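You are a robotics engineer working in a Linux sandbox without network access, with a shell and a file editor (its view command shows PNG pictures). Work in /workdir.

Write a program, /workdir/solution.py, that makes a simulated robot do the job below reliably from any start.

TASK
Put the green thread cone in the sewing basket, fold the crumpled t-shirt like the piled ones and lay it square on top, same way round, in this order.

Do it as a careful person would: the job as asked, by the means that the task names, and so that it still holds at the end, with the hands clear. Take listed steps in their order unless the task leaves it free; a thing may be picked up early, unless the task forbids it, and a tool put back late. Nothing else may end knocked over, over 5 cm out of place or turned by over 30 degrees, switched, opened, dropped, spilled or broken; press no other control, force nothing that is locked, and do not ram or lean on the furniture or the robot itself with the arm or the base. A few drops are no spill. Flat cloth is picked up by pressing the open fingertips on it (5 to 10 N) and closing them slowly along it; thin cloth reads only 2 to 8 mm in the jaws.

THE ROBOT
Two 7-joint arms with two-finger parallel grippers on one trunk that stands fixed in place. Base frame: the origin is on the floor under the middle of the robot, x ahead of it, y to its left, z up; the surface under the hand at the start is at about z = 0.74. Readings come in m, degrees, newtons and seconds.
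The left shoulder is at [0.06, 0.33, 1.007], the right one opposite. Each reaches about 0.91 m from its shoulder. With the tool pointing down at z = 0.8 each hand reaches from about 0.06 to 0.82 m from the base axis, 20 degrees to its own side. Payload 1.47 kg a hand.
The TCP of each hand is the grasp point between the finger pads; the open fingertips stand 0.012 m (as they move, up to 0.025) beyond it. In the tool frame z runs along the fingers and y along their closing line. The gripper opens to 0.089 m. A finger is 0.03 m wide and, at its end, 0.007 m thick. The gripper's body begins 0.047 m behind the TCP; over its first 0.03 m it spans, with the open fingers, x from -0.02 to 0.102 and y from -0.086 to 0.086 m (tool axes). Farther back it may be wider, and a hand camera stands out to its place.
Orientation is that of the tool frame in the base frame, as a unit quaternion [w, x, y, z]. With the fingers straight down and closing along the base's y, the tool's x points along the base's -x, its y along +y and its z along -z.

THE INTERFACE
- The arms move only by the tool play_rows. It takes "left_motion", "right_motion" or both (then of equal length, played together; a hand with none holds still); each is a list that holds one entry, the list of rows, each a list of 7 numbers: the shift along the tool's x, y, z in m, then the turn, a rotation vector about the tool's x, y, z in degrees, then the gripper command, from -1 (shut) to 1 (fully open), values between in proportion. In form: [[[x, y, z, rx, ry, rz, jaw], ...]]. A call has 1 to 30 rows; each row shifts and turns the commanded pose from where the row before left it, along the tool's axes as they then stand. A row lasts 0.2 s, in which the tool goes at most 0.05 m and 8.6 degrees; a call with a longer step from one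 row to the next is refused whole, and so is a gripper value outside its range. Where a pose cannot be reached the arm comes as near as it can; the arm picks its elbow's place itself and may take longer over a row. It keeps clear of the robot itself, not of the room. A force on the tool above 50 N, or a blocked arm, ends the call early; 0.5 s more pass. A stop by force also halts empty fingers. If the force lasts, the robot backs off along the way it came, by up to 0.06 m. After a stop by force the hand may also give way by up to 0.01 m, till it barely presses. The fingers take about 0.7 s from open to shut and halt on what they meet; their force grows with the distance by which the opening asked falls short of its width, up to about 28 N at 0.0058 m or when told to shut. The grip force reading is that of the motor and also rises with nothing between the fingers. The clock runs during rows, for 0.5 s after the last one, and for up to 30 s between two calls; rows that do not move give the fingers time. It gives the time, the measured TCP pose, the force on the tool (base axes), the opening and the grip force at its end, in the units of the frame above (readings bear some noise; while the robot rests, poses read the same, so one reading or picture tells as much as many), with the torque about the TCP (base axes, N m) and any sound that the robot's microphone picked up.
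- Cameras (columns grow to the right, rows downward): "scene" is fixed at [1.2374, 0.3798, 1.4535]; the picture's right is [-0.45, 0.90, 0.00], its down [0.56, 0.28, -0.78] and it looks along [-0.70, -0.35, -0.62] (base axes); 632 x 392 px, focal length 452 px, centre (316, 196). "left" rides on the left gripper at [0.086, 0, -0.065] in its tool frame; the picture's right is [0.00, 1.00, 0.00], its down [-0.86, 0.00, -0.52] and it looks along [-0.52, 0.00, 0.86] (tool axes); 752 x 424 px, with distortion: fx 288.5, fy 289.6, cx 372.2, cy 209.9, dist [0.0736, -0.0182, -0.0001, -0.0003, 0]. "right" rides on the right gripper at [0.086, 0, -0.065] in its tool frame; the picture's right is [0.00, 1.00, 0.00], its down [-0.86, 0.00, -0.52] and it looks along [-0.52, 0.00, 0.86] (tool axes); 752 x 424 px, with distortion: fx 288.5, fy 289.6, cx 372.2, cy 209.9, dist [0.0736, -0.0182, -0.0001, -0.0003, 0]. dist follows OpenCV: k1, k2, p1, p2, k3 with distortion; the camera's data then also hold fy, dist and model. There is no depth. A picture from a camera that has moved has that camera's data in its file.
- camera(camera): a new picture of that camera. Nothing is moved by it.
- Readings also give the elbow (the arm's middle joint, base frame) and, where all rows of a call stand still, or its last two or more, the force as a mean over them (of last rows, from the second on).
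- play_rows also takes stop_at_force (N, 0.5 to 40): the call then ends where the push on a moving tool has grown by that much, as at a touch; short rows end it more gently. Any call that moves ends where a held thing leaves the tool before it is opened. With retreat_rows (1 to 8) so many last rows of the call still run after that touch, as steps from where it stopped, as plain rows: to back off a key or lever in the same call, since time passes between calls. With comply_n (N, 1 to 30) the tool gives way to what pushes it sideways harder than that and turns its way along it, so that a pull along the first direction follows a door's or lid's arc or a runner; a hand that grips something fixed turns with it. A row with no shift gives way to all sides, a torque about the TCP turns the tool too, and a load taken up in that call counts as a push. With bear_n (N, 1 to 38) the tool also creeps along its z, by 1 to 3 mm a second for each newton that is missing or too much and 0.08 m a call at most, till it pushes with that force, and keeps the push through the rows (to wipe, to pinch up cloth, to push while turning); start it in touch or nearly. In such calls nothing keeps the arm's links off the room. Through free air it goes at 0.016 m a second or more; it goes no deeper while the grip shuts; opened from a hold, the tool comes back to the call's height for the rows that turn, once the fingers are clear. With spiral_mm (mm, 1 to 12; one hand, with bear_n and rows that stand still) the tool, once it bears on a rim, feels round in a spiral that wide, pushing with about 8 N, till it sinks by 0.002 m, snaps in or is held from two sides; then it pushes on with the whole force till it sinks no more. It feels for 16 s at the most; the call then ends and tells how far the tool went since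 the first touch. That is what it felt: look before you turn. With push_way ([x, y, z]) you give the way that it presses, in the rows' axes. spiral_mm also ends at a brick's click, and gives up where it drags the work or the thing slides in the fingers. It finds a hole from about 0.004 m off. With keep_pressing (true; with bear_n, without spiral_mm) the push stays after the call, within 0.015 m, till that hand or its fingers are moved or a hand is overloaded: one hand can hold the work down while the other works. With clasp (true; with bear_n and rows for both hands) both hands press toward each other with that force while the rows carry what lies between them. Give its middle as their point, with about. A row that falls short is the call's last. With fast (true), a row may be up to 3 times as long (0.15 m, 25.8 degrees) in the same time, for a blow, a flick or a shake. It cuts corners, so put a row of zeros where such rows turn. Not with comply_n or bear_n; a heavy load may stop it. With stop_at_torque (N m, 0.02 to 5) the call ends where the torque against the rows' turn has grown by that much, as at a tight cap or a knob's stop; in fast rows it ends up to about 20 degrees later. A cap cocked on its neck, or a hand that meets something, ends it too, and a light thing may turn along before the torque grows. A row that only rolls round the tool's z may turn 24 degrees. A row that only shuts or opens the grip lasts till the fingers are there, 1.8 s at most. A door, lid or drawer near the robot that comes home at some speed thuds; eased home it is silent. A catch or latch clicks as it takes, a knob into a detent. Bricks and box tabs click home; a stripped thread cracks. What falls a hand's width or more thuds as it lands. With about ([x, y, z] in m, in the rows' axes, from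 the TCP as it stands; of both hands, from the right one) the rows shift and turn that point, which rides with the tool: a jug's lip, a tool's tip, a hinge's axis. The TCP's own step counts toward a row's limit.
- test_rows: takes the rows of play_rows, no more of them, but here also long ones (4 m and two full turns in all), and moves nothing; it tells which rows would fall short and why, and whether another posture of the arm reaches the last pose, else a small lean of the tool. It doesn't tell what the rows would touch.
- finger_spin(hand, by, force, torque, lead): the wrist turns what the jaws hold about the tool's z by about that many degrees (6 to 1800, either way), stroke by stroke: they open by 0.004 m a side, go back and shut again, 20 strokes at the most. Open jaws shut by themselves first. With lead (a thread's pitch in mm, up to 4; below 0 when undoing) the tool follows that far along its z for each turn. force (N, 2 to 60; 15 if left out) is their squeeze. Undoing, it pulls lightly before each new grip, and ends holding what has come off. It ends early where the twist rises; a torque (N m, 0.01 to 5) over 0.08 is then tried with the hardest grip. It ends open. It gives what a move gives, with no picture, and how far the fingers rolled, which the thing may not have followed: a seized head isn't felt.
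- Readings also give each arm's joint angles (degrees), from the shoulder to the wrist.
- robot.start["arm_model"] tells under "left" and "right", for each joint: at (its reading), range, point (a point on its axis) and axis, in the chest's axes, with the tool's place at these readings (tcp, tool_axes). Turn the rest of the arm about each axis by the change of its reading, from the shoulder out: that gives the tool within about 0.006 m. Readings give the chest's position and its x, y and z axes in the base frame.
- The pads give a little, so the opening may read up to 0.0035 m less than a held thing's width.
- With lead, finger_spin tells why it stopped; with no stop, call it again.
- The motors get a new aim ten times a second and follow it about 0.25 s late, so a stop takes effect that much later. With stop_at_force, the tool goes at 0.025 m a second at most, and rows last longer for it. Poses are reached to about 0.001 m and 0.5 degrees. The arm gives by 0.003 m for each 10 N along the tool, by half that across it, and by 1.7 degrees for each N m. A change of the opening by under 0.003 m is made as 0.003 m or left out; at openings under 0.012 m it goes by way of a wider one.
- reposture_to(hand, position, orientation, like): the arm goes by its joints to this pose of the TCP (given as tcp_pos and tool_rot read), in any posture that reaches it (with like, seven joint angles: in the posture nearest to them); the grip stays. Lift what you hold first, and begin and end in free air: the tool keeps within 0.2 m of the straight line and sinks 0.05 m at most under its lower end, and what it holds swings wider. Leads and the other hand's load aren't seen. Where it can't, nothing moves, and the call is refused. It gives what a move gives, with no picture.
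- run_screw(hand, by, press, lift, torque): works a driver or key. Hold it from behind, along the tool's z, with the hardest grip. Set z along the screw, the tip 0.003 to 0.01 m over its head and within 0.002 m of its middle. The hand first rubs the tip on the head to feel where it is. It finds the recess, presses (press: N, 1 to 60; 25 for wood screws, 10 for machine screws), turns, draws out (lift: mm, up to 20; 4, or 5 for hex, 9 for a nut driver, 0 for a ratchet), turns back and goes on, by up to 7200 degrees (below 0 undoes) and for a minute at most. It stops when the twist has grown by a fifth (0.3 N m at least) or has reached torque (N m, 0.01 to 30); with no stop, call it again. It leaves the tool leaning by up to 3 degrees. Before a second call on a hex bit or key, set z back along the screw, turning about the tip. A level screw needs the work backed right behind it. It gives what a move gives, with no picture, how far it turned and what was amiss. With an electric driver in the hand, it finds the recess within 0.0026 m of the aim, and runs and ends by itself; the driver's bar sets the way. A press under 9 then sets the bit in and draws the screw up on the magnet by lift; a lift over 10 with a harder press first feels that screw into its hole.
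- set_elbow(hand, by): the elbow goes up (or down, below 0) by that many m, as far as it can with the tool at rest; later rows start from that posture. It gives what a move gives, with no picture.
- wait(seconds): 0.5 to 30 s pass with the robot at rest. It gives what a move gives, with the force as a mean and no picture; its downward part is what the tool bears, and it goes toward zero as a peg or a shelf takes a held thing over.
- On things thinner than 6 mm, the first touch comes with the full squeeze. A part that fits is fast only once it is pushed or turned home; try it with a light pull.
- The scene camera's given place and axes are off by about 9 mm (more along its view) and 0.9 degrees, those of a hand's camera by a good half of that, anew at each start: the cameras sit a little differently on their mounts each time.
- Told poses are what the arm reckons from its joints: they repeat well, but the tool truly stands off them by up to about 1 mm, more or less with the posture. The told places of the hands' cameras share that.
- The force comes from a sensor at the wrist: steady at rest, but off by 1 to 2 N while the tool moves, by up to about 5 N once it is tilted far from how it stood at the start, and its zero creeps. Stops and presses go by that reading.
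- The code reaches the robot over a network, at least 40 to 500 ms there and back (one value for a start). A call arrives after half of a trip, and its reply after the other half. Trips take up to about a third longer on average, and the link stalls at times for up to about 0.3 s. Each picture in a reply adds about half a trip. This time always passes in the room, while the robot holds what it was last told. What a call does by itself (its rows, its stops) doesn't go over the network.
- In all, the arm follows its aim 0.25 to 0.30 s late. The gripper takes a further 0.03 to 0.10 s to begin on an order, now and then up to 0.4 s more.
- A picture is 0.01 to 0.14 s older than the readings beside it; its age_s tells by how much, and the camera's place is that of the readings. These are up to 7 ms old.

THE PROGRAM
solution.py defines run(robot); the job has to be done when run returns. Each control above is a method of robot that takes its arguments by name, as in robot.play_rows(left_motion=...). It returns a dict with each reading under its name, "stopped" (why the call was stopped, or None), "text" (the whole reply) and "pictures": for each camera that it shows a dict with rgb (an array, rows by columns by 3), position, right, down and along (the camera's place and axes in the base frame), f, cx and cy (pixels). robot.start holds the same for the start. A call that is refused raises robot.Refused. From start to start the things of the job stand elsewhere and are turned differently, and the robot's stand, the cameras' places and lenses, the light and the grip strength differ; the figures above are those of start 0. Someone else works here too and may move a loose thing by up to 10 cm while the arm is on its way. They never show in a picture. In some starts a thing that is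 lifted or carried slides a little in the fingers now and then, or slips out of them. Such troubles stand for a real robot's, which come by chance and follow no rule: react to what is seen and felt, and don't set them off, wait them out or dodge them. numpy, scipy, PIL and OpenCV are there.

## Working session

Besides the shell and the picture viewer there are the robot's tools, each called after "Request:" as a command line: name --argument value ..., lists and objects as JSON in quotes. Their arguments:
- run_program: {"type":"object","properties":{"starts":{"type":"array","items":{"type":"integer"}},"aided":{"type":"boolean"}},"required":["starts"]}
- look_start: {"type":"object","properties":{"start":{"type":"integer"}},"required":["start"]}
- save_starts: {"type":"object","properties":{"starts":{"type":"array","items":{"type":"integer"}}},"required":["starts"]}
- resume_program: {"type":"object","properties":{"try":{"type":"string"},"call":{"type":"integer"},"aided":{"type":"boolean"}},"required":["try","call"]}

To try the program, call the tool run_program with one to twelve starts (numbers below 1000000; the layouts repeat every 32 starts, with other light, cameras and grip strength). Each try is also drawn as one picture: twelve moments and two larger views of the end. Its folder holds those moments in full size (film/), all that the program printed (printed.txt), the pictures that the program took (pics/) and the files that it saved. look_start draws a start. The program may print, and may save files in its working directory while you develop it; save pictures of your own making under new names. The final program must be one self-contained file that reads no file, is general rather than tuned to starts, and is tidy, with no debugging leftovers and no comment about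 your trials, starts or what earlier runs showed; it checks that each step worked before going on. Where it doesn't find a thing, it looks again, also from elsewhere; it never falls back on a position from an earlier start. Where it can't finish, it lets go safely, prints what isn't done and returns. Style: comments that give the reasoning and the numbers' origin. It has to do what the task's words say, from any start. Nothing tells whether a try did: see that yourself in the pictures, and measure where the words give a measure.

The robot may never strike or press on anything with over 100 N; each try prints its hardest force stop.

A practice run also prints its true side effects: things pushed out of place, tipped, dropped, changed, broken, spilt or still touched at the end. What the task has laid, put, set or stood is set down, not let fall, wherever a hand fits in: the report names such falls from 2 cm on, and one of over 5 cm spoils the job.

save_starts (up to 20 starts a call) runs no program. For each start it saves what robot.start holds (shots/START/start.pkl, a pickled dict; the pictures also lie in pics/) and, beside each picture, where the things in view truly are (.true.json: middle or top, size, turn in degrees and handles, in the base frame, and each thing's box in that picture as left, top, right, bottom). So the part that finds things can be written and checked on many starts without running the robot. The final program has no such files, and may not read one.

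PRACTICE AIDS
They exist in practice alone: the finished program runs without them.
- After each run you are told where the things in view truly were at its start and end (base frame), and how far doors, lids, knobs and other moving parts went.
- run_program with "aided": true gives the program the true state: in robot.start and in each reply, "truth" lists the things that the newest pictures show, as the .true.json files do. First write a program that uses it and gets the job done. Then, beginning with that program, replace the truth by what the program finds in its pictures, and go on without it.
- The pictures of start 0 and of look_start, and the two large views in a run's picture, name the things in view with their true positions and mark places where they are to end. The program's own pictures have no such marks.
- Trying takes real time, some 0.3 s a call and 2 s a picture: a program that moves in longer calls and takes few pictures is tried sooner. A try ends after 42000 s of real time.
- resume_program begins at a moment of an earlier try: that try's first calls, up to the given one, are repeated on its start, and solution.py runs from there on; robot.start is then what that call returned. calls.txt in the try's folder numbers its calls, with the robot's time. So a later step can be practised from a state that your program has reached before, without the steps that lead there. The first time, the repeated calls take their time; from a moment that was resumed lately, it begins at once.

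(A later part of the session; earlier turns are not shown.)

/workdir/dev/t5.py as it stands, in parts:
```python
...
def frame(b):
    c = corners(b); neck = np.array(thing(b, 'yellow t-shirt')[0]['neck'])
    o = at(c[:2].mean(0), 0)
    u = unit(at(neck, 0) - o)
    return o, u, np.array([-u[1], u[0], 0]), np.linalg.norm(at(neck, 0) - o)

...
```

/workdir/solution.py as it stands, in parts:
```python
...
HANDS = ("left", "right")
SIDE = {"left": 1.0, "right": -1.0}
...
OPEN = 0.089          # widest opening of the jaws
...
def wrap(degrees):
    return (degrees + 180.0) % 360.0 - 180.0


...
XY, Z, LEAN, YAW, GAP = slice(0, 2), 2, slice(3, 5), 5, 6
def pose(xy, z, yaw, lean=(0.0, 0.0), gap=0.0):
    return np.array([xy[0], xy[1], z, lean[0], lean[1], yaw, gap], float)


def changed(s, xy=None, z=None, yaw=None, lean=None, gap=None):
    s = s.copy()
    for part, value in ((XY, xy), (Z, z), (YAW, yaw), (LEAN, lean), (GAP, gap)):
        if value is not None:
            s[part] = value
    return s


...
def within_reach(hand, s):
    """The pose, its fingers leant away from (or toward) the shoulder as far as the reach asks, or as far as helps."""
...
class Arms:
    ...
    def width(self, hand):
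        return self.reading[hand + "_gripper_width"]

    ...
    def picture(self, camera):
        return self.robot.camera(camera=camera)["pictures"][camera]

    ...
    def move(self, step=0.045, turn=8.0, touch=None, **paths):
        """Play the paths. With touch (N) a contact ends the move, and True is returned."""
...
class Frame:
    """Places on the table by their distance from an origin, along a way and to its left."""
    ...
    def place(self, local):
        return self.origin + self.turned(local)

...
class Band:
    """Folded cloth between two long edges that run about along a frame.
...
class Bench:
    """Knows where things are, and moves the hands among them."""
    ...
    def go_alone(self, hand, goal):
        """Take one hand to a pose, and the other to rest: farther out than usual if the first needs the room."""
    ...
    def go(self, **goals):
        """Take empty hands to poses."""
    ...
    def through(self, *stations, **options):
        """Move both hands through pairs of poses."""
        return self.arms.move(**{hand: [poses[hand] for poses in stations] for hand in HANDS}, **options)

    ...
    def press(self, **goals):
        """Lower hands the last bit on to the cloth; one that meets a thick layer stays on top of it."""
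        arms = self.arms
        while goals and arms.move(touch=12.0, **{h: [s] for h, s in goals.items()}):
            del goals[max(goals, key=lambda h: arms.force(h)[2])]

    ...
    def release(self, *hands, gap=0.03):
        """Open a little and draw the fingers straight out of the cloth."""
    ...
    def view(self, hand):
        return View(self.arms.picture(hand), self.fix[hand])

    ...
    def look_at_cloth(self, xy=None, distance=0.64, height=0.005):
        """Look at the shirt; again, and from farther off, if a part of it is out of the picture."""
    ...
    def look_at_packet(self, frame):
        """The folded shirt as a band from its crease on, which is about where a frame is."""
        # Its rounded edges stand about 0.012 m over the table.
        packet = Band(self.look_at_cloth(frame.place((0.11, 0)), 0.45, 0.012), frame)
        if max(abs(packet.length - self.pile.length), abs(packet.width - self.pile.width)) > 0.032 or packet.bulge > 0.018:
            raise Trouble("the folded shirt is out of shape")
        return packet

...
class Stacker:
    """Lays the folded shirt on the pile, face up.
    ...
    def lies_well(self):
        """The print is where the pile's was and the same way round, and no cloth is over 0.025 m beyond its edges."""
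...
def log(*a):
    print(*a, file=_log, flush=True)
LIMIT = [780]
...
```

```bash
cd /workdir; sed -n 55,110p src/d_bench.py; cat src/f_spread.py
```

```text
        points = hand_points(s)
        if points[8:, 2].min() < self.table + 0.02:
            return False
        for outline, top in self.obstacles():
            for i, p in enumerate(points):
                # Fingertips may press on a top; the rest of the hand stays over it. Outlines are good to 0.008 m.
                if p[2] < top + (-0.005 if i < 4 else 0.002) and depth_in(outline, p) > -0.008:
                    return False
        return True

    def rest(self, hand):
        """A pose beside the work, out of the other arm's way and out of its camera's."""
        y = SIDE[hand] * max(0.3, SIDE[hand] * self.centre[1] + 0.37)
        return pose((0.42, y), self.table + 0.3, 180.0 + 25 * SIDE[hand], gap=OPEN)

    def go_alone(self, hand, goal):
        """Take one hand to a pose, and the other to rest: farther out than usual if the first needs the room."""
        other, busy = OTHER[hand], arm_balls(hand, goal)
        aside = self.rest(other)
        for _ in range(4):
            if gap_between(busy, arm_balls(other, aside)) < 0.08:
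                aside[XY] += (-0.02, 0.05 * SIDE[other])
        self.go(**{hand: goal, other: aside})

    def raised(self, hand, s, height=0.15):
        return within_reach(hand, changed(s, z=max(s[Z], self.table + height)))

    def routes(self, goals):
        """Ways to the goals over the things on the table: directly or by way of rest, both at once or in turn."""
        def orders(legs):
            yield [dict(zip(legs, poses)) for poses in zip(*legs.values())]
            for hands in itertools.permutations(legs) if len(legs) == 2 else ():
                yield [{hand: s} for hand in hands for s in legs[hand]]

        at = self.arms.at
        leave = {h: [self.raised(h, at[h]), self.rest(h)] for h in goals}
        arrive = {h: [self.raised(h, s), s] for h, s in goals.items()}
        for stations in itertools.chain(orders({h: leave[h][:1] + arrive[h] for h in goals}),
                                        (a + b for a in orders(leave) for b in orders(arrive))):
            paths = {h: [at[h]] for h in goals}
            for station in stations:
                for hand, path in paths.items():
                    path.append(station.get(hand, path[-1]))
            yield {h: path[1:] for h, path in paths.items()}

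    def go(self, **goals):
        """Take empty hands to poses."""
        arms = self.arms
        if "left" in goals and arms.reading["left_joint angles"][0] > 40 and azimuth("left", goals["left"]) > -20:
            # Drawn straight back from across the table, the left arm would put its elbow out, where a wall may be.
            arms.move(left=[self.raised("left", arms.at["left"], 0.2)])
            arms.reset("left", self.rest("left"))
        for attempt in range(2):
            for paths in self.routes(goals):
                if arms.feasible(**paths):
                    arms.move(**paths)


# ------------------------------------------------------- spreading the shirt

# For each kind of hold: how far the shirt hangs under the hands, and how far apart they can get at most.
HANG = {"corners": (0.37, 0.5), "sleeves": (0.33, 2 * SLEEVE[1]), "hem": (LENGTH, 2 * HEM[1])}


class Hold:
    """Two corners to lift the shirt by."""

    def __init__(self, kind, corners, left_first=None, sleeve=None):
        self.kind, self.corners = kind, corners
        self.left_first = left_first      # whether the first corner is meant for the left hand; None: either
        self.sleeve = sleeve              # the corner that is taken to be a sleeve's tip


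class Spreader:
    """Brings the shirt to lie flat and face down, its hem toward the robot.

    Hung from any two points and trailed on to the table, it shows true corners on its free side. From those it
    gets to the sleeves' tips; hung from them it shows its hem, and hung from that it falls flat."""

    def __init__(self, bench):
        self.bench, self.arms = bench, bench.arms
        self.history = []                 # the kinds of hold so far
        self.sleeve = None                # where a sleeve's tip was last let go

    def drag_out(self, corners, level=None):
        """Hang the shirt from one corner, so that it comes undone, and trail it across the table."""
        bench, arms = self.bench, self.arms
        options = [(30 * rank + cost, hand, grip) for rank, corner in enumerate(corners) for hand in HANDS
                   for cost, grip in bench.grips(hand, corner.held, corner.inward, 0.04, level, slack=90)]
        if not options:
            raise Trouble("no corner of the shirt is within reach")
        _, hand, grip = min(options, key=lambda option: option[0])
        side = SIDE[hand]
        bench.go_alone(hand, bench.raised(hand, grip))
        if not bench.pinch({hand: grip}):
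            raise Trouble("the hand missed the cloth")
        x, y, yaw = bench.hem_line() + 0.12, bench.centre[1], 180.0 + 20 * side
        # The shirt is 0.5 m at its longest.
        path = [changed(arms.at[hand], z=arms.at[hand][Z] + 0.15),
                pose((x, y - 0.14 * side), bench.table + 0.52, yaw, (20, -25 * side)),
                pose((x, y + 0.15 * side), bench.table + 0.07, yaw, (5, -15 * side)),
                pose((x, y + 0.2 * side), bench.table + 0.025, yaw, (0, -10 * side))]
        arms.move(**{hand: [within_reach(hand, s) for s in path]})
        bench.release(hand)
        self.sleeve = None

    def corner_pairs(self, cloth):
        """Holds for a shirt whose shape is not yet to be made out: they work toward the sleeves' tips."""
        a, b, apex = cloth.extremes()
        a, b = sorted((a, b), key=lambda corner: corner.share - 0.5 * dist(corner.xy, apex.xy))
        if self.history[-1:] != ["corners"]:
            return [Hold("corners", pair) for pair in ((a, b), (apex, a), (apex, b))]
        # Now a and b are the corners just let go. Together they would only give the same again,
        # and a notch in the taut edge between them is no armpit.
        tips = [tip for notch, tip in cloth.sleeves() if abs((notch - a.xy) @ perp(unit(b.xy - a.xy))) > 0.055]
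        known = [end for end in (a, b) if self.sleeve is not None and dist(end.xy, self.sleeve) < 0.08]
        known += [tip for tip in tips if min(dist(tip.xy, end.xy) for end in (a, b)) < 0.04]
        found = [Hold("corners", (tip, end), sleeve=tip) for tip in tips if tip not in known
                 for end in known + sorted((a, b), key=lambda end: -dist(end.xy, tip.xy))]
        found += [Hold("corners", (end, apex), sleeve=end) for end in known]
        return found + [Hold("corners", (apex, end)) for end in (a, b)]

    def holds(self, cloth, fit):
        """Ways to lift the shirt, the most promising first."""
        face_up = fit.face_up()
        # Laid face down with its hem near, the shirt has its left side (+1) in the left hand.
        left_first = None if face_up is None else not face_up
        found = []
        # A pinch keeps its bend when the cloth turns over under it, so the hem is only taken where it lies near.
        if fit.shows_hem() and abs(fit.frame.angle) < 60:
            found.append(Hold("hem", [fit.hem_corner(side) for side in (1, -1)], True))
        if fit.shows_sleeves():
            sleeves = Hold("sleeves", [fit.sleeve_tip(side) for side in (1, -1)], left_first)
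            found.insert(0 if face_up or self.history[-2:] == ["hem"] * 2 else len(found), sleeves)
        if self.history[-3:] != ["corners"] * 3:
            found += [hold for hold in self.corner_pairs(cloth) if dist(*(c.xy for c in hold.corners)) > 0.22]
        return [hold for hold in found if None not in hold.corners]

    def grips_for(self, kind, left, right):
        bench, line = self.bench, unit(left.xy - right.xy)
        if line[1] < -0.25:               # the arms would cross
            return None
        options = {}
        for hand, corner in (("left", left), ("right", right)):
            if kind == "hem":
                # Closing along the hem wraps the side seam, and so holds both front and back.
                grips = bench.grips(hand, corner.xy - 0.014 * SIDE[hand] * line - 0.002 * perp(line), line, 0.045, slack=30)
            else:
                grips = bench.grips(hand, corner.held, corner.inward, 0.04, slack=90)
            # The hands will turn with the line between them till that lies square to the robot.
            options[hand] = sorted(((cost + 0.4 * max(0.0, abs(s[YAW] - wrap(heading(line) - 90.0) - 180.0) - 60),
                                     [s, bench.raised(hand, s)]) for cost, s in grips),
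                                   key=lambda option: option[0])
        return bench.best_pair(options)

    def take(self, hold):
        """Pinch both corners. Returns whether the first is in the left hand; None if they are out of reach."""
        options = []
        for first in (True, False):
            pair = self.grips_for(hold.kind, *(hold.corners if first else hold.corners[::-1]))
            if pair:
                options.append((hold.left_first not in (None, first), *pair, first))
        if not options:
            return None
        _, _, paths, first = min(options, key=lambda option: option[:2])
        if not self.bench.pinch({hand: path[0] for hand, path in paths.items()}):
            raise Trouble("a hand missed the cloth")
        return first

    def lift(self):
        """Raise both hands off the table; returns half their distance and their yaws for a square lay."""
        bench, at = self.bench, self.arms.at
        line = at["left"][:3] - at["right"][:3]
        angle, half = wrap(heading(line) - 90.0), max(0.46 * np.linalg.norm(line), 0.09)
        yaws = {hand: at[hand][YAW] - angle for hand in HANDS}
        top = max(bench.table + 0.13, *(at[hand][Z] for hand in HANDS))
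        stations = [{hand: within_reach(hand, changed(at[hand], xy=at[hand][XY] - 0.04 * SIDE[hand] * line[:2], z=top))
                     for hand in HANDS}]
        if abs(angle) > 45:
            # With one hand behind the other, they come side by side before they go higher.
            stations.append(bench.pair(at["right"][XY] + line[:2] / 2, 0.16, half, yaws, 0, 35 * np.sign(angle)))
        bench.through(*stations, step=0.035)
        return half, yaws

    def lay(self, kind):
        """Hang the shirt between the hands, draw it taut, and trail it on to the table.

        Held by the hem it is trailed toward the robot, else away from it: either way the hem comes to lie near."""
        bench, arms, (drop, widest) = self.bench, self.arms, HANG[kind]
        half, yaws = self.lift()
        if kind == "hem":
            frame, first, last, lean = bench.folding_place(), drop + 0.04, 0.012, 15
            while any(far_out(h, frame.place((first, SIDE[h] * half)), bench.table + drop + 0.02) for h in HANDS):
                first -= 0.01
        else:
            frame, first, last, lean = Frame((bench.hem_line(), bench.centre[1]), 0.0), 0.01, drop + 0.025, 0

        def stage(share, height):
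            return bench.pair(frame.place((first + share * (last - first), 0)), height, half, yaws, lean, frame.angle)

        high = stage(0.0, drop + 0.025)
        bench.through(stage(0.3, drop), high)
        # Slack cloth pulls with under 1 N; taut, the force rises at once.
        bench.through({h: changed(s, xy=frame.place((first, SIDE[h] * max(widest / 2, half)))) for h, s in high.items()},
                      step=0.005, touch=2.5)
        if not all(arms.holds(hand) for hand in HANDS):
            raise Trouble("the shirt slipped out of a hand")
        half = dist(arms.at["left"][XY], arms.at["right"][XY]) / 2 - 0.004
        bench.through(stage(0.45, 0.55 * drop), stage(0.9, 0.045), stage(1.0, 0.016), step=0.035)
        bench.release(*HANDS)

    def change_hands(self):
        """Turn the shirt about: put the corners down one behind the other, and take each with the other hand."""
        bench = self.bench
        half, yaws = self.lift()
        near = bench.hem_line() + 0.03
        half = min(half, (0.72 - near) / 2)              # either hand can pinch as far out as x = 0.72 m
        side = -1.0 if bench.centre[1] > 0 else 1.0      # they go to the side nearer to the robot's middle
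        end = np.array([near + half, bench.centre[1] + 0.12 * side])
        start = end - (0, 0.24 * side)
        angle = 84.0 * side
        bench.through(bench.pair(start, 0.28, half, yaws, 0, angle / 2), bench.pair(start, 0.25, half, yaws, 0, angle),
                      bench.pair(end, 0.02, half, yaws, 0, angle))
        put = {hand: self.arms.at[hand][XY].copy() for hand in HANDS}
        bench.release(*HANDS)
        cloth = bench.look_at_cloth()
        corners = [cloth.corner(put[hand] - start, put[hand], 0.06) for hand in ("right", "left")]
        if None in corners or self.take(Hold("sleeves", corners, True)) is None:
            raise Trouble("the shirt could not be taken the other way round")

    def is_flat(self, fit):
        """Face down, at its full length, with straight sides and both shoulders out.

        The sleeves may be tucked under: with the sides folded in, they then lie folded back, as is usual."""
        length = np.ptp(fit.cloth.points @ fit.frame.up)
        shoulders = fit.frame.place([(0.35, side * 0.13) for side in (1, -1)])
        return (fit.face_up() is False and abs(fit.frame.angle) < 35 and abs(length - LENGTH) < 0.025
                and min(fit.side_share(side, 0.04, 0.2) for side in (1, -1)) > 0.7
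                and min(depth_in(fit.cloth.outline, p) for p in shoulders) > 0.0)

    def step(self, cloth, fit):
        """Lift the shirt once and lay it down again; returns the kind of hold."""
        a, b, apex = cloth.extremes()
        if dist(a.xy, b.xy) < 0.28:
            self.drag_out(cloth.sharpest())
            return "drag"
        for hold in self.holds(cloth, fit):
            left_first = self.take(hold)
            if left_first is not None:
                if hold.kind == "sleeves" and hold.left_first not in (None, left_first):
                    self.change_hands()
                self.lay(hold.kind)
                self.sleeve = hold.sleeve and self.arms.at["left" if left_first else "right"][XY]
                return hold.kind
        self.drag_out([tip for _, tip in cloth.sleeves()[:1]] + cloth.sharpest())
        return "drag"

    def run(self):
        bench = self.bench
        for _ in range(20):
            try:
                cloth = bench.look_at_cloth()
                fit = Fit(cloth)
                # Hung from its sleeves it keeps a pleat across the chest; that falls out when it hangs from the hem.
                if self.history[-1:] == ["hem"] and self.is_flat(fit):
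                    return fit
                self.history.append(self.step(cloth, fit))
            except Trouble:
                self.history.append("mishap")
                bench.let_go()
        raise Trouble("the shirt could not be spread out")
```

```bash
cd /workdir; cat dev/x/lib3.py dev/x/x22.py dev/xb.py dev/x/lib.py; cat dev/aid.py
```

```text
Bench.look_at_packet = lambda self, frame: Band(self.look_at_cloth(frame.place((0.11, 0)), 0.45, 0.012), frame)
def corner_paths(bench, packet, slant, bite, from_end, gap0, h0, h1, push, scoop=0):
    paths = {}
    for hand in HANDS:
        yaw = wrap(packet.frame.angle + 180.0) + 180.0 - SIDE[hand] * (180.0 - slant)
        inward = -SIDE[hand] * direction(yaw + 90.0)
        pinned = packet.frame.place((packet.length - from_end, -SIDE[hand] * (packet.width / 2 - bite)))
        def at(low, gap, lean):
            r = np.radians(lean)
            return within_reach(hand, pose(low + inward * gap / 2 * np.cos(r), bench.table - push + (gap / 2 + 0.007) * np.sin(r), yaw, lean * inward, gap))
        P = []
        if scoop:
            P = [at(pinned - inward * d, gap0, scoop) for d in np.linspace(0.06, 0.005, 6)]
            P += [at(pinned - inward * 0.005, g, scoop) for g in np.linspace(gap0, 0.012, 4)[1:]]
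        else:
            for k in np.linspace(0, 1, 7):
                gap = gap0 + k * (0.012 - gap0)
                lean = np.degrees(np.arcsin((h0 + k * (h1 - h0)) / (gap + 0.007)))
                P.append(at(pinned - inward * gap * np.cos(np.radians(lean)), gap, lean))
        paths[hand] = P + [changed(P[-1], gap=0.0)]
    return paths
def trial(bench, frame, name, keep=False, step=0.007, **k):
    arms = bench.arms
    packet = bench.look_at_packet(frame)
    paths = corner_paths(bench, packet, **k)
    bench.go(**{h: changed(p[0], z=p[0][Z] + 0.04) for h, p in paths.items()})
    bench.press(**{h: p[0] for h, p in paths.items()})
    arms.move(step=step, **{h: p[1:] for h, p in paths.items()})
    w0 = [arms.width(h) for h in HANDS]
    low = dict(arms.at)
    arms.move(step=0.02, **{h: [changed(s, z=s[Z] + 0.06, xy=s[XY] - 0.01 * packet.frame.up)] for h, s in low.items()})
    log('   TRIAL', name, k, w0, [arms.width(h) for h in HANDS])
    for h in HANDS: arms.picture(h)
    if keep: return packet
    arms.move(step=0.02, **{h: [changed(s, z=s[Z] + 0.008)] for h, s in low.items()})
    bench.release(*HANDS)
    return packet
Bench.look_at_packet = lambda self, frame: Band(self.look_at_cloth(frame.place((0.11, 0)), 0.45, 0.012), frame)
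def corner_paths(bench, packet, slant, bite, from_end, gap0, h0, h1, push, scoop=0):
    paths = {}
    for hand in HANDS:
        yaw = wrap(packet.frame.angle + 180.0) + 180.0 - SIDE[hand] * (180.0 - slant)
        inward = -SIDE[hand] * direction(yaw + 90.0)
        pinned = packet.frame.place((packet.length - from_end, -SIDE[hand] * (packet.width / 2 - bite)))
        def at(low, gap, lean):
            r = np.radians(lean)
            return within_reach(hand, pose(low + inward * gap / 2 * np.cos(r), bench.table - push + (gap / 2 + 0.007) * np.sin(r), yaw, lean * inward, gap))
        P = []
        if scoop:
            P = [at(pinned - inward * d, gap0, scoop) for d in np.linspace(0.06, 0.005, 6)]
            P += [at(pinned - inward * 0.005, g, scoop) for g in np.linspace(gap0, 0.012, 4)[1:]]
        else:
            for k in np.linspace(0, 1, 7):
                gap = gap0 + k * (0.012 - gap0)
                lean = np.degrees(np.arcsin((h0 + k * (h1 - h0)) / (gap + 0.007)))
                P.append(at(pinned - inward * gap * np.cos(np.radians(lean)), gap, lean))
        paths[hand] = P + [changed(P[-1], gap=0.0)]
    return paths
def trial(bench, frame, name, keep=False, step=0.007, **k):
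    arms = bench.arms
    packet = bench.look_at_packet(frame)
    paths = corner_paths(bench, packet, **k)
    bench.go(**{h: changed(p[0], z=p[0][Z] + 0.04) for h, p in paths.items()})
    bench.press(**{h: p[0] for h, p in paths.items()})
    arms.move(step=step, **{h: p[1:] for h, p in paths.items()})
    w0 = [arms.width(h) for h in HANDS]
    low = dict(arms.at)
    arms.move(step=0.02, **{h: [changed(s, z=s[Z] + 0.06, xy=s[XY] - 0.01 * packet.frame.up)] for h, s in low.items()})
    log('   TRIAL', name, k, w0, [arms.width(h) for h in HANDS])
    for h in HANDS: arms.picture(h)
    if keep: return packet
    arms.move(step=0.02, **{h: [changed(s, z=s[Z] + 0.008)] for h, s in low.items()})
    bench.release(*HANDS)
    return packet
def experiment(bench, key):
    f = Frame((0.628, -0.003), 176.7)
    trial(bench, f, 'T1', slant=25, bite=0.034, from_end=0.048, gap0=0.056, h0=0.005, h1=0.010, push=0.002)
    trial(bench, f, 'T2', slant=45, bite=0.032, from_end=0.052, gap0=0.062, h0=0.005, h1=0.010, push=0.002)
    trial(bench, f, 'T3', slant=45, bite=0.034, from_end=0.052, gap0=0.055, h0=0, h1=0, push=0.001, scoop=33)
    trial(bench, f, 'T4', slant=85, bite=0.028, from_end=0.052, gap0=0.062, h0=0.005, h1=0.010, push=0.002)
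    bench.look_at_packet(f)
LIMIT[0] = 700
# usage: xb.py expfile try:call ... : builds solution.py = src + aid + saved bench states + experiment
import sys,glob,pickle,re,numpy as np
np.set_printoptions(legacy='1.25') if hasattr(np,'exceptions') and int(np.__version__[0])>1 else None
def lit(v):
    if isinstance(v,dict): return '{'+','.join('%r:%s'%(k,lit(x)) for k,x in v.items())+'}'
    if isinstance(v,np.ndarray): return 'np.array(%r)'%v.round(5).tolist()
    return repr(float(v)) if v is not None else 'None'
states=[]
for a in sys.argv[2:]:
    t,c=a.split(':')[:2]; f=glob.glob('runs/%s/%03d_*.pkl'%(t,int(c)))[0]; st=pickle.load(open(f,'rb'))[3]
    calls=open('runs/%s/calls.txt'%t).read().splitlines()
    states.append('%r:%s'%(a,lit({k:v for k,v in st.items() if k in('fix','table','pile_level','pile','basket','edge','centre','at')})))
src=''.join(open(f).read() for f in sorted(glob.glob('src/[a-h]_*.py')))+open('dev/aid.py').read()
src+='\nSTATES={'+',\n'.join(states)+'}\n'+'''
def run(robot):
    spy=Spy(robot)
    first=spy.wait(seconds=0.5); spy.start=first
    key=min(STATES,key=lambda k:sum(dist(tcp(STATES[k]['at'][h]),first[h+'_tcp_pos']) for h in HANDS)); st=STATES[key]
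    log('resumed',key)
    bench=Bench(spy)
    for k,v in st.items():
        if k=='pile': bench.pile=Pile(Frame(v['centre'],heading(v['up'])),v['length'],v['width'],v['dot'])
        elif k=='at': bench.arms.at=dict(v)
        else: setattr(bench,k,v)
    try: experiment(bench,key)
    except (Trouble,Enough) as t: print('Not done:',t)
'''+open(sys.argv[1]).read()
open('solution.py','w').write(src)

def scoop_pose(low_finger, z, way, yaw, lean, gap):
    s = pose(low_finger, z + 0.001, yaw, lean * way, gap)
    s[XY] += way * gap / 2 * np.cos(np.radians(lean))
    s[Z] += finger_drop(s)
    return s

def aim(point, ray_from, yaw, distance):
    """pose with the camera looking at point from the horizontal direction ray_from"""
    s = pose((0, 0), 0, yaw, -50 * ray_from, OPEN)
    s[:3] = point - axes(s) @ (distance * unit((-0.45, 0, 0.9)) + CAMERA - (0, 0, TIP))
    return s

def packet(bench, angle=0.0, near=None):
    f = Folder(bench, None)
    cloth = bench.cloth_in(bench.view("right"), 0.012)
    return f.strip(cloth, Frame(middle(cloth.outline), angle))

def scoop_up(bench, frame, bite, lean=45, gap=0.06):
    arms = bench.arms
    end, up, yaw = frame.origin, frame.up, 270.0 + frame.angle
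    sc = lambda d, dz, g: scoop_pose(end + d * up, bench.table + dz, up, yaw, lean, g)
    bench.go(right=sc(-0.02, 0.03, gap))
    arms.move(step=0.012, right=[sc(-0.02, 0, gap), sc(0.005, 0, gap)] + [sc(0.005 + k * (bite - 0.01), 0, gap * (1 - k)) for k in (0.2, 0.4, 0.6, 0.75, 0.9)])
    arms.move(right=[changed(arms.at["right"], gap=0.0)])

def final_looks(bench):
    bench.look("right", bench.pile.centre, 0.40)
    s = within_reach("right", pose(bench.pile.centre + 0.2 * perp(bench.pile.up), bench.pile_top + 0.08, 270, -40 * perp(bench.pile.up), OPEN))
    bench.go(right=s); bench.view("right")

def scoop_at(bench, end, way, yaw, bite, lean=45, gap=0.06):
    arms = bench.arms
    sc = lambda d, dz, g: scoop_pose(end + d * way, bench.table + dz, way, yaw, lean, g)
    bench.go(right=sc(-0.02, 0.03, gap))
    arms.move(step=0.012, right=[sc(-0.02, 0, gap), sc(0.005, 0, gap)] + [sc(0.005 + k * (bite - 0.01), 0, gap * (1 - k)) for k in (0.2, 0.4, 0.6, 0.75, 0.9)])
    arms.move(right=[changed(arms.at["right"], gap=0.0)])

def spin_one(bench, centre, angle, turn, force=4.0, to=None):
    arms = bench.arms
    yaw = 180.0 + azimuth("right", pose(centre, 0.75, 180)) - turn / 2
    s = pose(centre, bench.table + 0.06, yaw, gap=OPEN)
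    bench.go_alone("right", s)
    arms.move(right=[changed(s, z=bench.table + 0.02)])
    arms.move(touch=force, right=[changed(s, z=bench.table - 0.015)])
    s = arms.at["right"]
    to = centre if to is None else to
    arms.move(turn=6.0, step=0.02, right=[changed(s, yaw=yaw + turn, xy=to)])
    arms.move(right=[changed(arms.at["right"], z=bench.table + 0.08)])

def slide_pile(bench, side, by):
    """push the pile from one side (+1 left) by a vector"""
    arms, pile = bench.arms, bench.pile
    out = side * perp(pile.up)
    yaw = heading(-out)
    yaw = 180 + wrap(yaw - 180)
    at = lambda d, z: within_reach("right", pose(pile.centre + out * (pile.width / 2 + 0.015) + d, bench.table + z, yaw, -10 * out, OPEN))
    bench.go_alone("right", at(0.03 * out, 0.1))
    arms.move(right=[at(0.03 * out, -0.004)])
    arms.move(step=0.012, right=[at(0 * out, -0.004), at(by, -0.004), at(by + 0.02 * out, 0.0), at(by + 0.03 * out, 0.12)])
    pile.centre = pile.centre + by

def lay_two(bench, frame, length, width, lean=45):
    """frame: origin at the fold edge's middle, up toward the collar"""
    arms, pile = bench.arms, bench.pile
    half, bite, gap = width / 2 - 0.026, 0.022, 0.05
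    options = {}
    for h in HANDS:
        start = frame.place((bite, -SIDE[h] * half)); options[h] = []
        for cost, grip in bench.grips(h, start, frame.up, gap, slack=0):
            closing = axes(grip)[:2, 1]
            opened = changed(grip, xy=grip[XY] - closing * np.sign(closing @ frame.up) * (gap / 2 - 0.002))
            options[h].append((cost, [opened, changed(grip, gap=0.0)]))
    paths = bench.best_pair(options)[1]
    bench.pinch({h: p[0] for h, p in paths.items()}, {h: p[1] for h, p in paths.items()})
    at = dict(arms.at)
    yaws = {h: at[h][YAW] - wrap(frame.angle + 180) for h in HANDS}
    L, top = length - bite, bench.pile_top
    def both(xy, z, angle, lean):
        across = direction(angle + 90)
        return {h: within_reach(h, pose(xy + SIDE[h] * half * across, z, yaws[h] + angle, lean * direction(angle) - 10 * SIDE[h] * across)) for h in HANDS}
    def through(*st, **k): arms.move(**{h: [s[h] for s in st] for h in HANDS}, **k)
    a0, a1 = wrap(frame.angle + 180), heading(pile.up)
    through(both(frame.place((bite + 0.02, 0)), bench.table + 0.07, a0, 0), both(frame.place((bite + 0.1, 0)), bench.table + 0.16, a0, 0),
            both(frame.place((bite + 0.15, 0)), top + L + 0.02, a0, 0), step=0.025)
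    arms.picture("scene")
    near = pile.centre - pile.up * (pile.length / 2 - bite)
    P = lambda d, h, lean: both(near + pile.up * d, top + h, a1, lean)
    through(P(L - 0.02, L + 0.02, 10), step=0.025)
    through(P(L - 0.02, L - 0.01, 15), P(L / 2, L / 2 + 0.015, 35), P(0.025, 0.035, lean), P(0, 0.02, lean), step=0.02)
    bench.release(*HANDS)


# ---- development only
import pickle, time, sys
STARTS = {0: [0.4229, 0.1881, 1.0064], 1: [0.4008, 0.2316, 1.0875], 2: [0.4634, 0.3403, 1.0649], 3: [0.429, 0.1727, 1.0275], 4: [0.4471, 0.1191, 1.02], 5: [0.4415, 0.1383, 1.0484], 6: [0.3639, 0.1447, 1.1001], 7: [0.4097, 0.2157, 1.0776], 8: [0.3759, 0.2706, 1.0668], 9: [0.4031, 0.2278, 1.0805], 10: [0.4786, 0.3463, 1.0396], 11: [0.4926, 0.4005, 1.0634], 12: [0.4458, 0.1242, 1.0285], 13: [0.395, 0.2418, 1.1045], 14: [0.4441, 0.1297, 0.9952], 15: [0.4159, 0.2031, 1.0649], 16: [0.4027, 0.2282, 1.038], 17: [0.4164, 0.2017, 1.0438], 18: [0.446, 0.1243, 0.9993], 19: [0.5328, 0.0913, 1.0197], 20: [0.4339, 0.1612, 1.0258], 21: [0.4484, 0.1149, 1.0575], 22: [0.4597, 0.053, 1.0097], 23: [0.4797, 0.3523, 1.0806], 24: [0.3678, 0.1334, 1.0809], 25: [0.4547, 0.0861, 1.0265], 26: [0.5057, 0.4333, 1.0519], 27: [0.4327, 0.3914, 1.0019], 28: [0.4342, 0.1582, 1.0634], 29: [0.3712, 0.2766, 1.0846], 30: [0.3953, 0.3588, 1.061], 31: [0.458, 0.4666, 1.1038]}
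def which(robot):
    return min(STARTS, key=lambda s: np.linalg.norm(np.array(STARTS[s]) - robot.start['left_tcp_pos']))
_log = open('log.txt', 'a')
def log(*a):
    print(*a, file=_log, flush=True)
LIMIT = [780]
class Enough(BaseException): pass
class Spy:
    def __init__(self, robot):
        self.r = robot; self.start = robot.start; self.Refused = robot.Refused; self.truth = robot.start.get('truth'); self.n = 0; self.k = 0
    def __getattr__(self, name):
        f = getattr(self.r, name)
        def call(**k):
            t0 = time.time(); self.n += 1
            try:
                r = f(**k)
            except self.r.Refused as e:
                log(self.n, name, 'REFUSED', e); raise
            if r.get('truth'): self.truth = r['truth']
            if r.get('time', 0) > LIMIT[0]: log('TIME LIMIT'); raise Enough()
            fr = sys._getframe(1)
            while fr.f_code.co_name in ('move', 'picture', 'feasible', 'reset', 'view', 'go', 'look', 'through', 'look_at_cloth', 'see_stack', '<dictcomp>', '<listcomp>', '<genexpr>'): fr = fr.f_back
            tag = '%d %s %s:%d' % (self.n, name[:4], fr.f_code.co_name, fr.f_lineno)
            if name == 'test_rows':
                'short' in r['text'] and log(tag, r['text'][:300].replace('\n', ' | '))
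            elif name == 'camera':
                self.k += 1
                fn = '%03d_%s' % (self.n, fr.f_code.co_name)
                pickle.dump((r['pictures'][k['camera']], self.truth, {a: b for a, b in r.items() if a != 'pictures'}, state()), open(fn + '.pkl', 'wb'))
                log(tag, k['camera'], [(t['own_corners'], t['neck'], t['lies_open']) for t in self.truth or [] if t['name'] == 'yellow t-shirt'])
            else:
                hs = [h for h in HANDS if h + '_motion' in k or k.get('hand') == h]
                log(tag, 't=%.1f r=%.0f' % (r['time'], time.time() - t0), *['%s%s F%s w%.4f j%s' % (h[0], np.round(r[h + '_tcp_pos'], 3), np.round(r[h + '_force'], 1), r[h + '_gripper_width'], np.round(r[h + '_joint angles']).astype(int)) for h in hs],
                    *['\n   !! ' + l[:200] for l in r['text'].splitlines() if 'out of reach' in l or 'stopped' in l or 'sound' in l or 'heard' in l])
            return r
        return call
    def thing(self, name):
        return [t for t in self.truth if t['name'] == name]
    def corners(self):
        return np.array(self.thing('yellow t-shirt')[0]['own_corners'])

BENCH = []
def state():
    if not BENCH: return None
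    d = {k: v for k, v in BENCH[0].__dict__.items() if k != 'arms'}
    if d['pile']: p = d['pile']; d['pile'] = dict(centre=p.centre, up=p.frame.up, length=p.length, width=p.width, dot=p.dot, outline=p.outline)
    d['at'] = dict(BENCH[0].arms.at)
    return d
def _trouble(self, *a):
    Exception.__init__(self, *a); f = sys._getframe(1)
    f.f_back.f_code.co_name in ('arcs', '<listcomp>') and 'arcs' in (f.f_back.f_code.co_name, f.f_back.f_back.f_code.co_name) or log('   TROUBLE', *a, f.f_code.co_name, f.f_back.f_code.co_name, f.f_back.f_back.f_code.co_name)
Trouble.__init__ = _trouble
def _wrap(cls, name, after):
    f = getattr(cls, name)
    def g(self, *a, **k):
        r = f(self, *a, **k); after(self, r, *a, **k); return r
    setattr(cls, name, g)
_wrap(Bench, '__init__', lambda s, r, *a: BENCH.append(s))
_wrap(Bench, 'survey', lambda s, r: log('   SURVEY', {k: (np.round(v, 4).tolist() if not isinstance(v, dict) else {a: np.round(b, 4).tolist() for a, b in v.items()}) for k, v in state().items() if k != 'at'}))
_wrap(Fit, '__init__', lambda s, r, c, *a: log('   FIT score %.2f hem %d sleeves %d area %.3f angle %.0f face_up %s' % (s.score(s.frame), s.shows_hem(), s.shows_sleeves(), area(c.outline), wrap(s.frame.angle), s.face_up()), s.frame.origin.round(3)))
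_wrap(Band, '__init__', lambda s, r, *a: log('   BAND', s.frame.origin.round(3), '%.1f length %.3f width %.3f bulge %.3f' % (s.frame.angle, s.length, s.width, s.bulge)))
_wrap(Fit, 'side_edge', lambda s, r, *a: log('   EDGE', a[0], len(r), len(r) and np.percentile(r, [0, 10, 50, 90, 100]).round(3)))
_wrap(Stacker, 'places', lambda s, r: log('   PLACES', s.bench.pile.centre.round(3), round(s.bench.pile.frame.angle), '->', r[0].origin.round(3), round(r[0].angle), r[1].round(3), 'awk %.2f' % s.awkwardness(r[0])))
_wrap(Stacker, 'slide', lambda s, r, g: log('   SLID', s.bench.pile.centre.round(3), round(s.bench.pile.frame.angle), 'goal', g.origin.round(3), round(g.angle)))
_wrap(Stacker, 'stack_frame', lambda s, r: log('   STACK', r.origin.round(3), round(r.angle)))
_wrap(Stacker, 'lies_well', lambda s, r: log('   WELL', r))
_wrap(Bench, 'see_pile', lambda s, r, v: r and log('   PILE', s.pile.centre.round(3), '%.1f %.3f %.3f' % (s.pile.frame.angle, s.pile.length, s.pile.width)))
_wrap(Bench, 'best_pair', lambda s, r, o: log('   PAIR', [len(v) for v in o.values()], r and (round(r[0]), [(p[0][3:6].round().tolist(), p[-1][3:6].round().tolist()) for p in r[1].values()])))
_wrap(Spreader, 'take', lambda s, r, h: log('   TAKE', h.kind, r, [c.xy.round(3) for c in h.corners]))
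_run = run
def run(robot):
    n = which(robot); globals().update(VARIANTS.get(n, {})); log('start', n, VARIANTS.get(n))
    try: _run(Spy(robot))
    except Enough: print('time limit')
```

```bash
cd /workdir; cat > dev/x/lib4.py <<'EOF'
Bench.look_at_packet = lambda self, frame: Band(self.look_at_cloth(frame.place((0.11, 0)), 0.45, 0.012), frame)
def o_pose(hand, frame, along, z, half, lean, inward, gap=0.0):
    """frame points away from the robot; cameras outward"""
    return within_reach(hand, pose(frame.place((along, SIDE[hand] * half)), z, wrap(frame.angle) + 180.0 + 90 * SIDE[hand],
                                   lean * frame.up - SIDE[hand] * inward * frame.left, gap))
def o_take(bench, packet, name, bite, h=0.005, cap=15, push=0.002, margin=0.018, edge=0.027, inward=6, step=0.007):
    arms = bench.arms
    end = Frame(packet.frame.place((packet.length, 0)), packet.frame.angle + 180.0)
    half, paths = packet.width / 2 - edge, {h_: [] for h_ in HANDS}
    for gap in np.linspace(bite + margin, 0.012, 7):
        lean = min(np.degrees(np.arcsin(h / (gap + 0.007))), cap); r = np.radians(lean)
        for hand in HANDS:
            paths[hand].append(o_pose(hand, end, bite - gap / 2 * np.cos(r), bench.table - push + h - gap / 2 * np.sin(r), half, lean, inward, gap))
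    bench.go(**{h_: changed(p[0], z=p[0][Z] + 0.04) for h_, p in paths.items()})
    bench.press(**{h_: p[0] for h_, p in paths.items()})
    arms.move(step=step, **{h_: p[1:] + [changed(p[-1], gap=0.0)] for h_, p in paths.items()})
    w0 = [arms.width(h_) for h_ in HANDS]
    low = dict(arms.at)
    arms.move(step=0.02, **{h_: [changed(s, z=s[Z] + 0.08, xy=s[XY] + 0.02 * end.up)] for h_, s in low.items()})
    w1 = [arms.width(h_) for h_ in HANDS]
    log('   TRIAL', name, bite, w0, w1)
    for h_ in HANDS + ('scene',): arms.picture(h_)
    return end, half, low, w1
def put_down(bench, low):
    bench.arms.move(step=0.02, **{h: [changed(s, z=s[Z] + 0.008)] for h, s in low.items()})
    bench.release(*HANDS)
def o_lay(bench, packet, end, half, bite, onward=0.0, stroke=0.04, final=0.02, lean=-15):
    arms, pile = bench.arms, bench.pile
    drop, top = packet.length - bite, bench.pile_top
    crease, high = -packet.length / 2 + onward, top + drop + 0.025
    both = lambda f, a, z, l, gap=0.0: {h: o_pose(h, f, a, z, half, l, 8, gap) for h in HANDS}
    bench.through(both(end, bite + 0.07, bench.table + 0.15, 5), both(end, bite + 0.12, high, 0), both(pile.frame, crease - 0.025, high, 0), step=0.03)
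    arms.picture('scene')
    arc = [both(pile.frame, crease + drop * np.sin(np.radians(s)), top + final + 0.84 * drop * np.cos(np.radians(s)), lean * s / 90) for s in (0, 25, 50, 70, 90)]
    bench.through(*arc, step=0.02)
    arms.picture('scene')
    a, b = both(pile.frame, crease + drop, top + final, lean, 0.025), both(pile.frame, crease + drop + stroke, top + final, lean, 0.025)
    bench.through(a, a, b, step=0.01)
    bench.release(*HANDS)
def side_look(bench):
    pile = bench.pile
    s = within_reach("left", pose(pile.centre + 0.2 * pile.frame.left, bench.pile_top + 0.06, 90, -45 * pile.frame.left, OPEN))
    bench.go_alone("left", s); bench.view("left")
EOF
cat dev/x/lib4.py > dev/x/x23.py; cat >> dev/x/x23.py <<'EOF'
def experiment(bench, key):
    f = Frame((0.628, -0.003), 176.7)
    for name, bite in (('O1', 0.042), ('O2', 0.054)):
        packet = bench.look_at_packet(f)
        end, half, low, w = o_take(bench, packet, name, bite)
        if min(w) > 0.0052 or name == 'O2': break
        put_down(bench, low)
    o_lay(bench, packet, end, half, bite)
    Stacker(bench).lies_well()
    side_look(bench)
LIMIT[0] = 700
EOF
python3 dev/xb.py dev/x/x23.py 022_start3:91; python3 -c "import ast;ast.parse(open('solution.py').read())"; python3 - <<'EOF'
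import pickle
L=pickle.load(open('/workdir/dev/layouts.pkl','rb'))
print(type(L)); 
k=list(L)[0] if isinstance(L,dict) else 0
print(L[k])
EOF
```

```text
<class 'dict'>
{'edge': 0.34, 'heap': array([ 0.658, -0.097]), 'pile': array([ 0.732, -0.452]), 'pyaw': -21.0, 'basket': array([0.62 , 0.317]), 'byaw': -110.0, 'cone': array([ 0.522, -0.333])}
```

Request:
resume_program --try "022_start3" --call 263 --aided true

```text
start 3: the program ran to its end; ended at 562 s after 38 calls; force stops 0; side effects: tee pile was pushed out of place; picture: runs/024_start3/film.png
truly, at the start (base frame, m): green thread cone middle [0.373, -0.266, 0.783], turned 61.0 degrees; tee basket top [0.499, 0.402, 0.744], turned -120.0 degrees; yellow t-shirt middle [0.598, -0.012, 0.764], its own corners (two of the hem, then the upper outer ends) [[0.586, 0.017, 0.741], [0.577, -0.007, 0.741], [0.628, -0.057, 0.741], [0.515, -0.007, 0.747]], the middle of its top edge [0.658, -0.003, 0.75], 23% lying open; sewing basket middle [0.499, 0.402, 0.765], turned -120.0 degrees
truly, at the end (base frame, m): green thread cone middle [0.496, 0.407, 0.787], turned 136.0 degrees; tee basket top [0.5, 0.402, 0.744], turned -120.0 degrees; yellow t-shirt middle [0.654, -0.249, 0.795], its own corners (two of the hem, then the upper outer ends) [[0.761, -0.218, 0.801], [0.769, -0.271, 0.795], [0.631, -0.29, 0.79], [0.683, -0.208, 0.791]], the middle of its top edge [0.745, -0.22, 0.81], 26% lying open; folded yellow t-shirt middle [0.647, -0.256, 0.771], turned -76.0 degrees; folded yellow t-shirt middle [0.659, -0.253, 0.75], turned -78.0 degrees
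```

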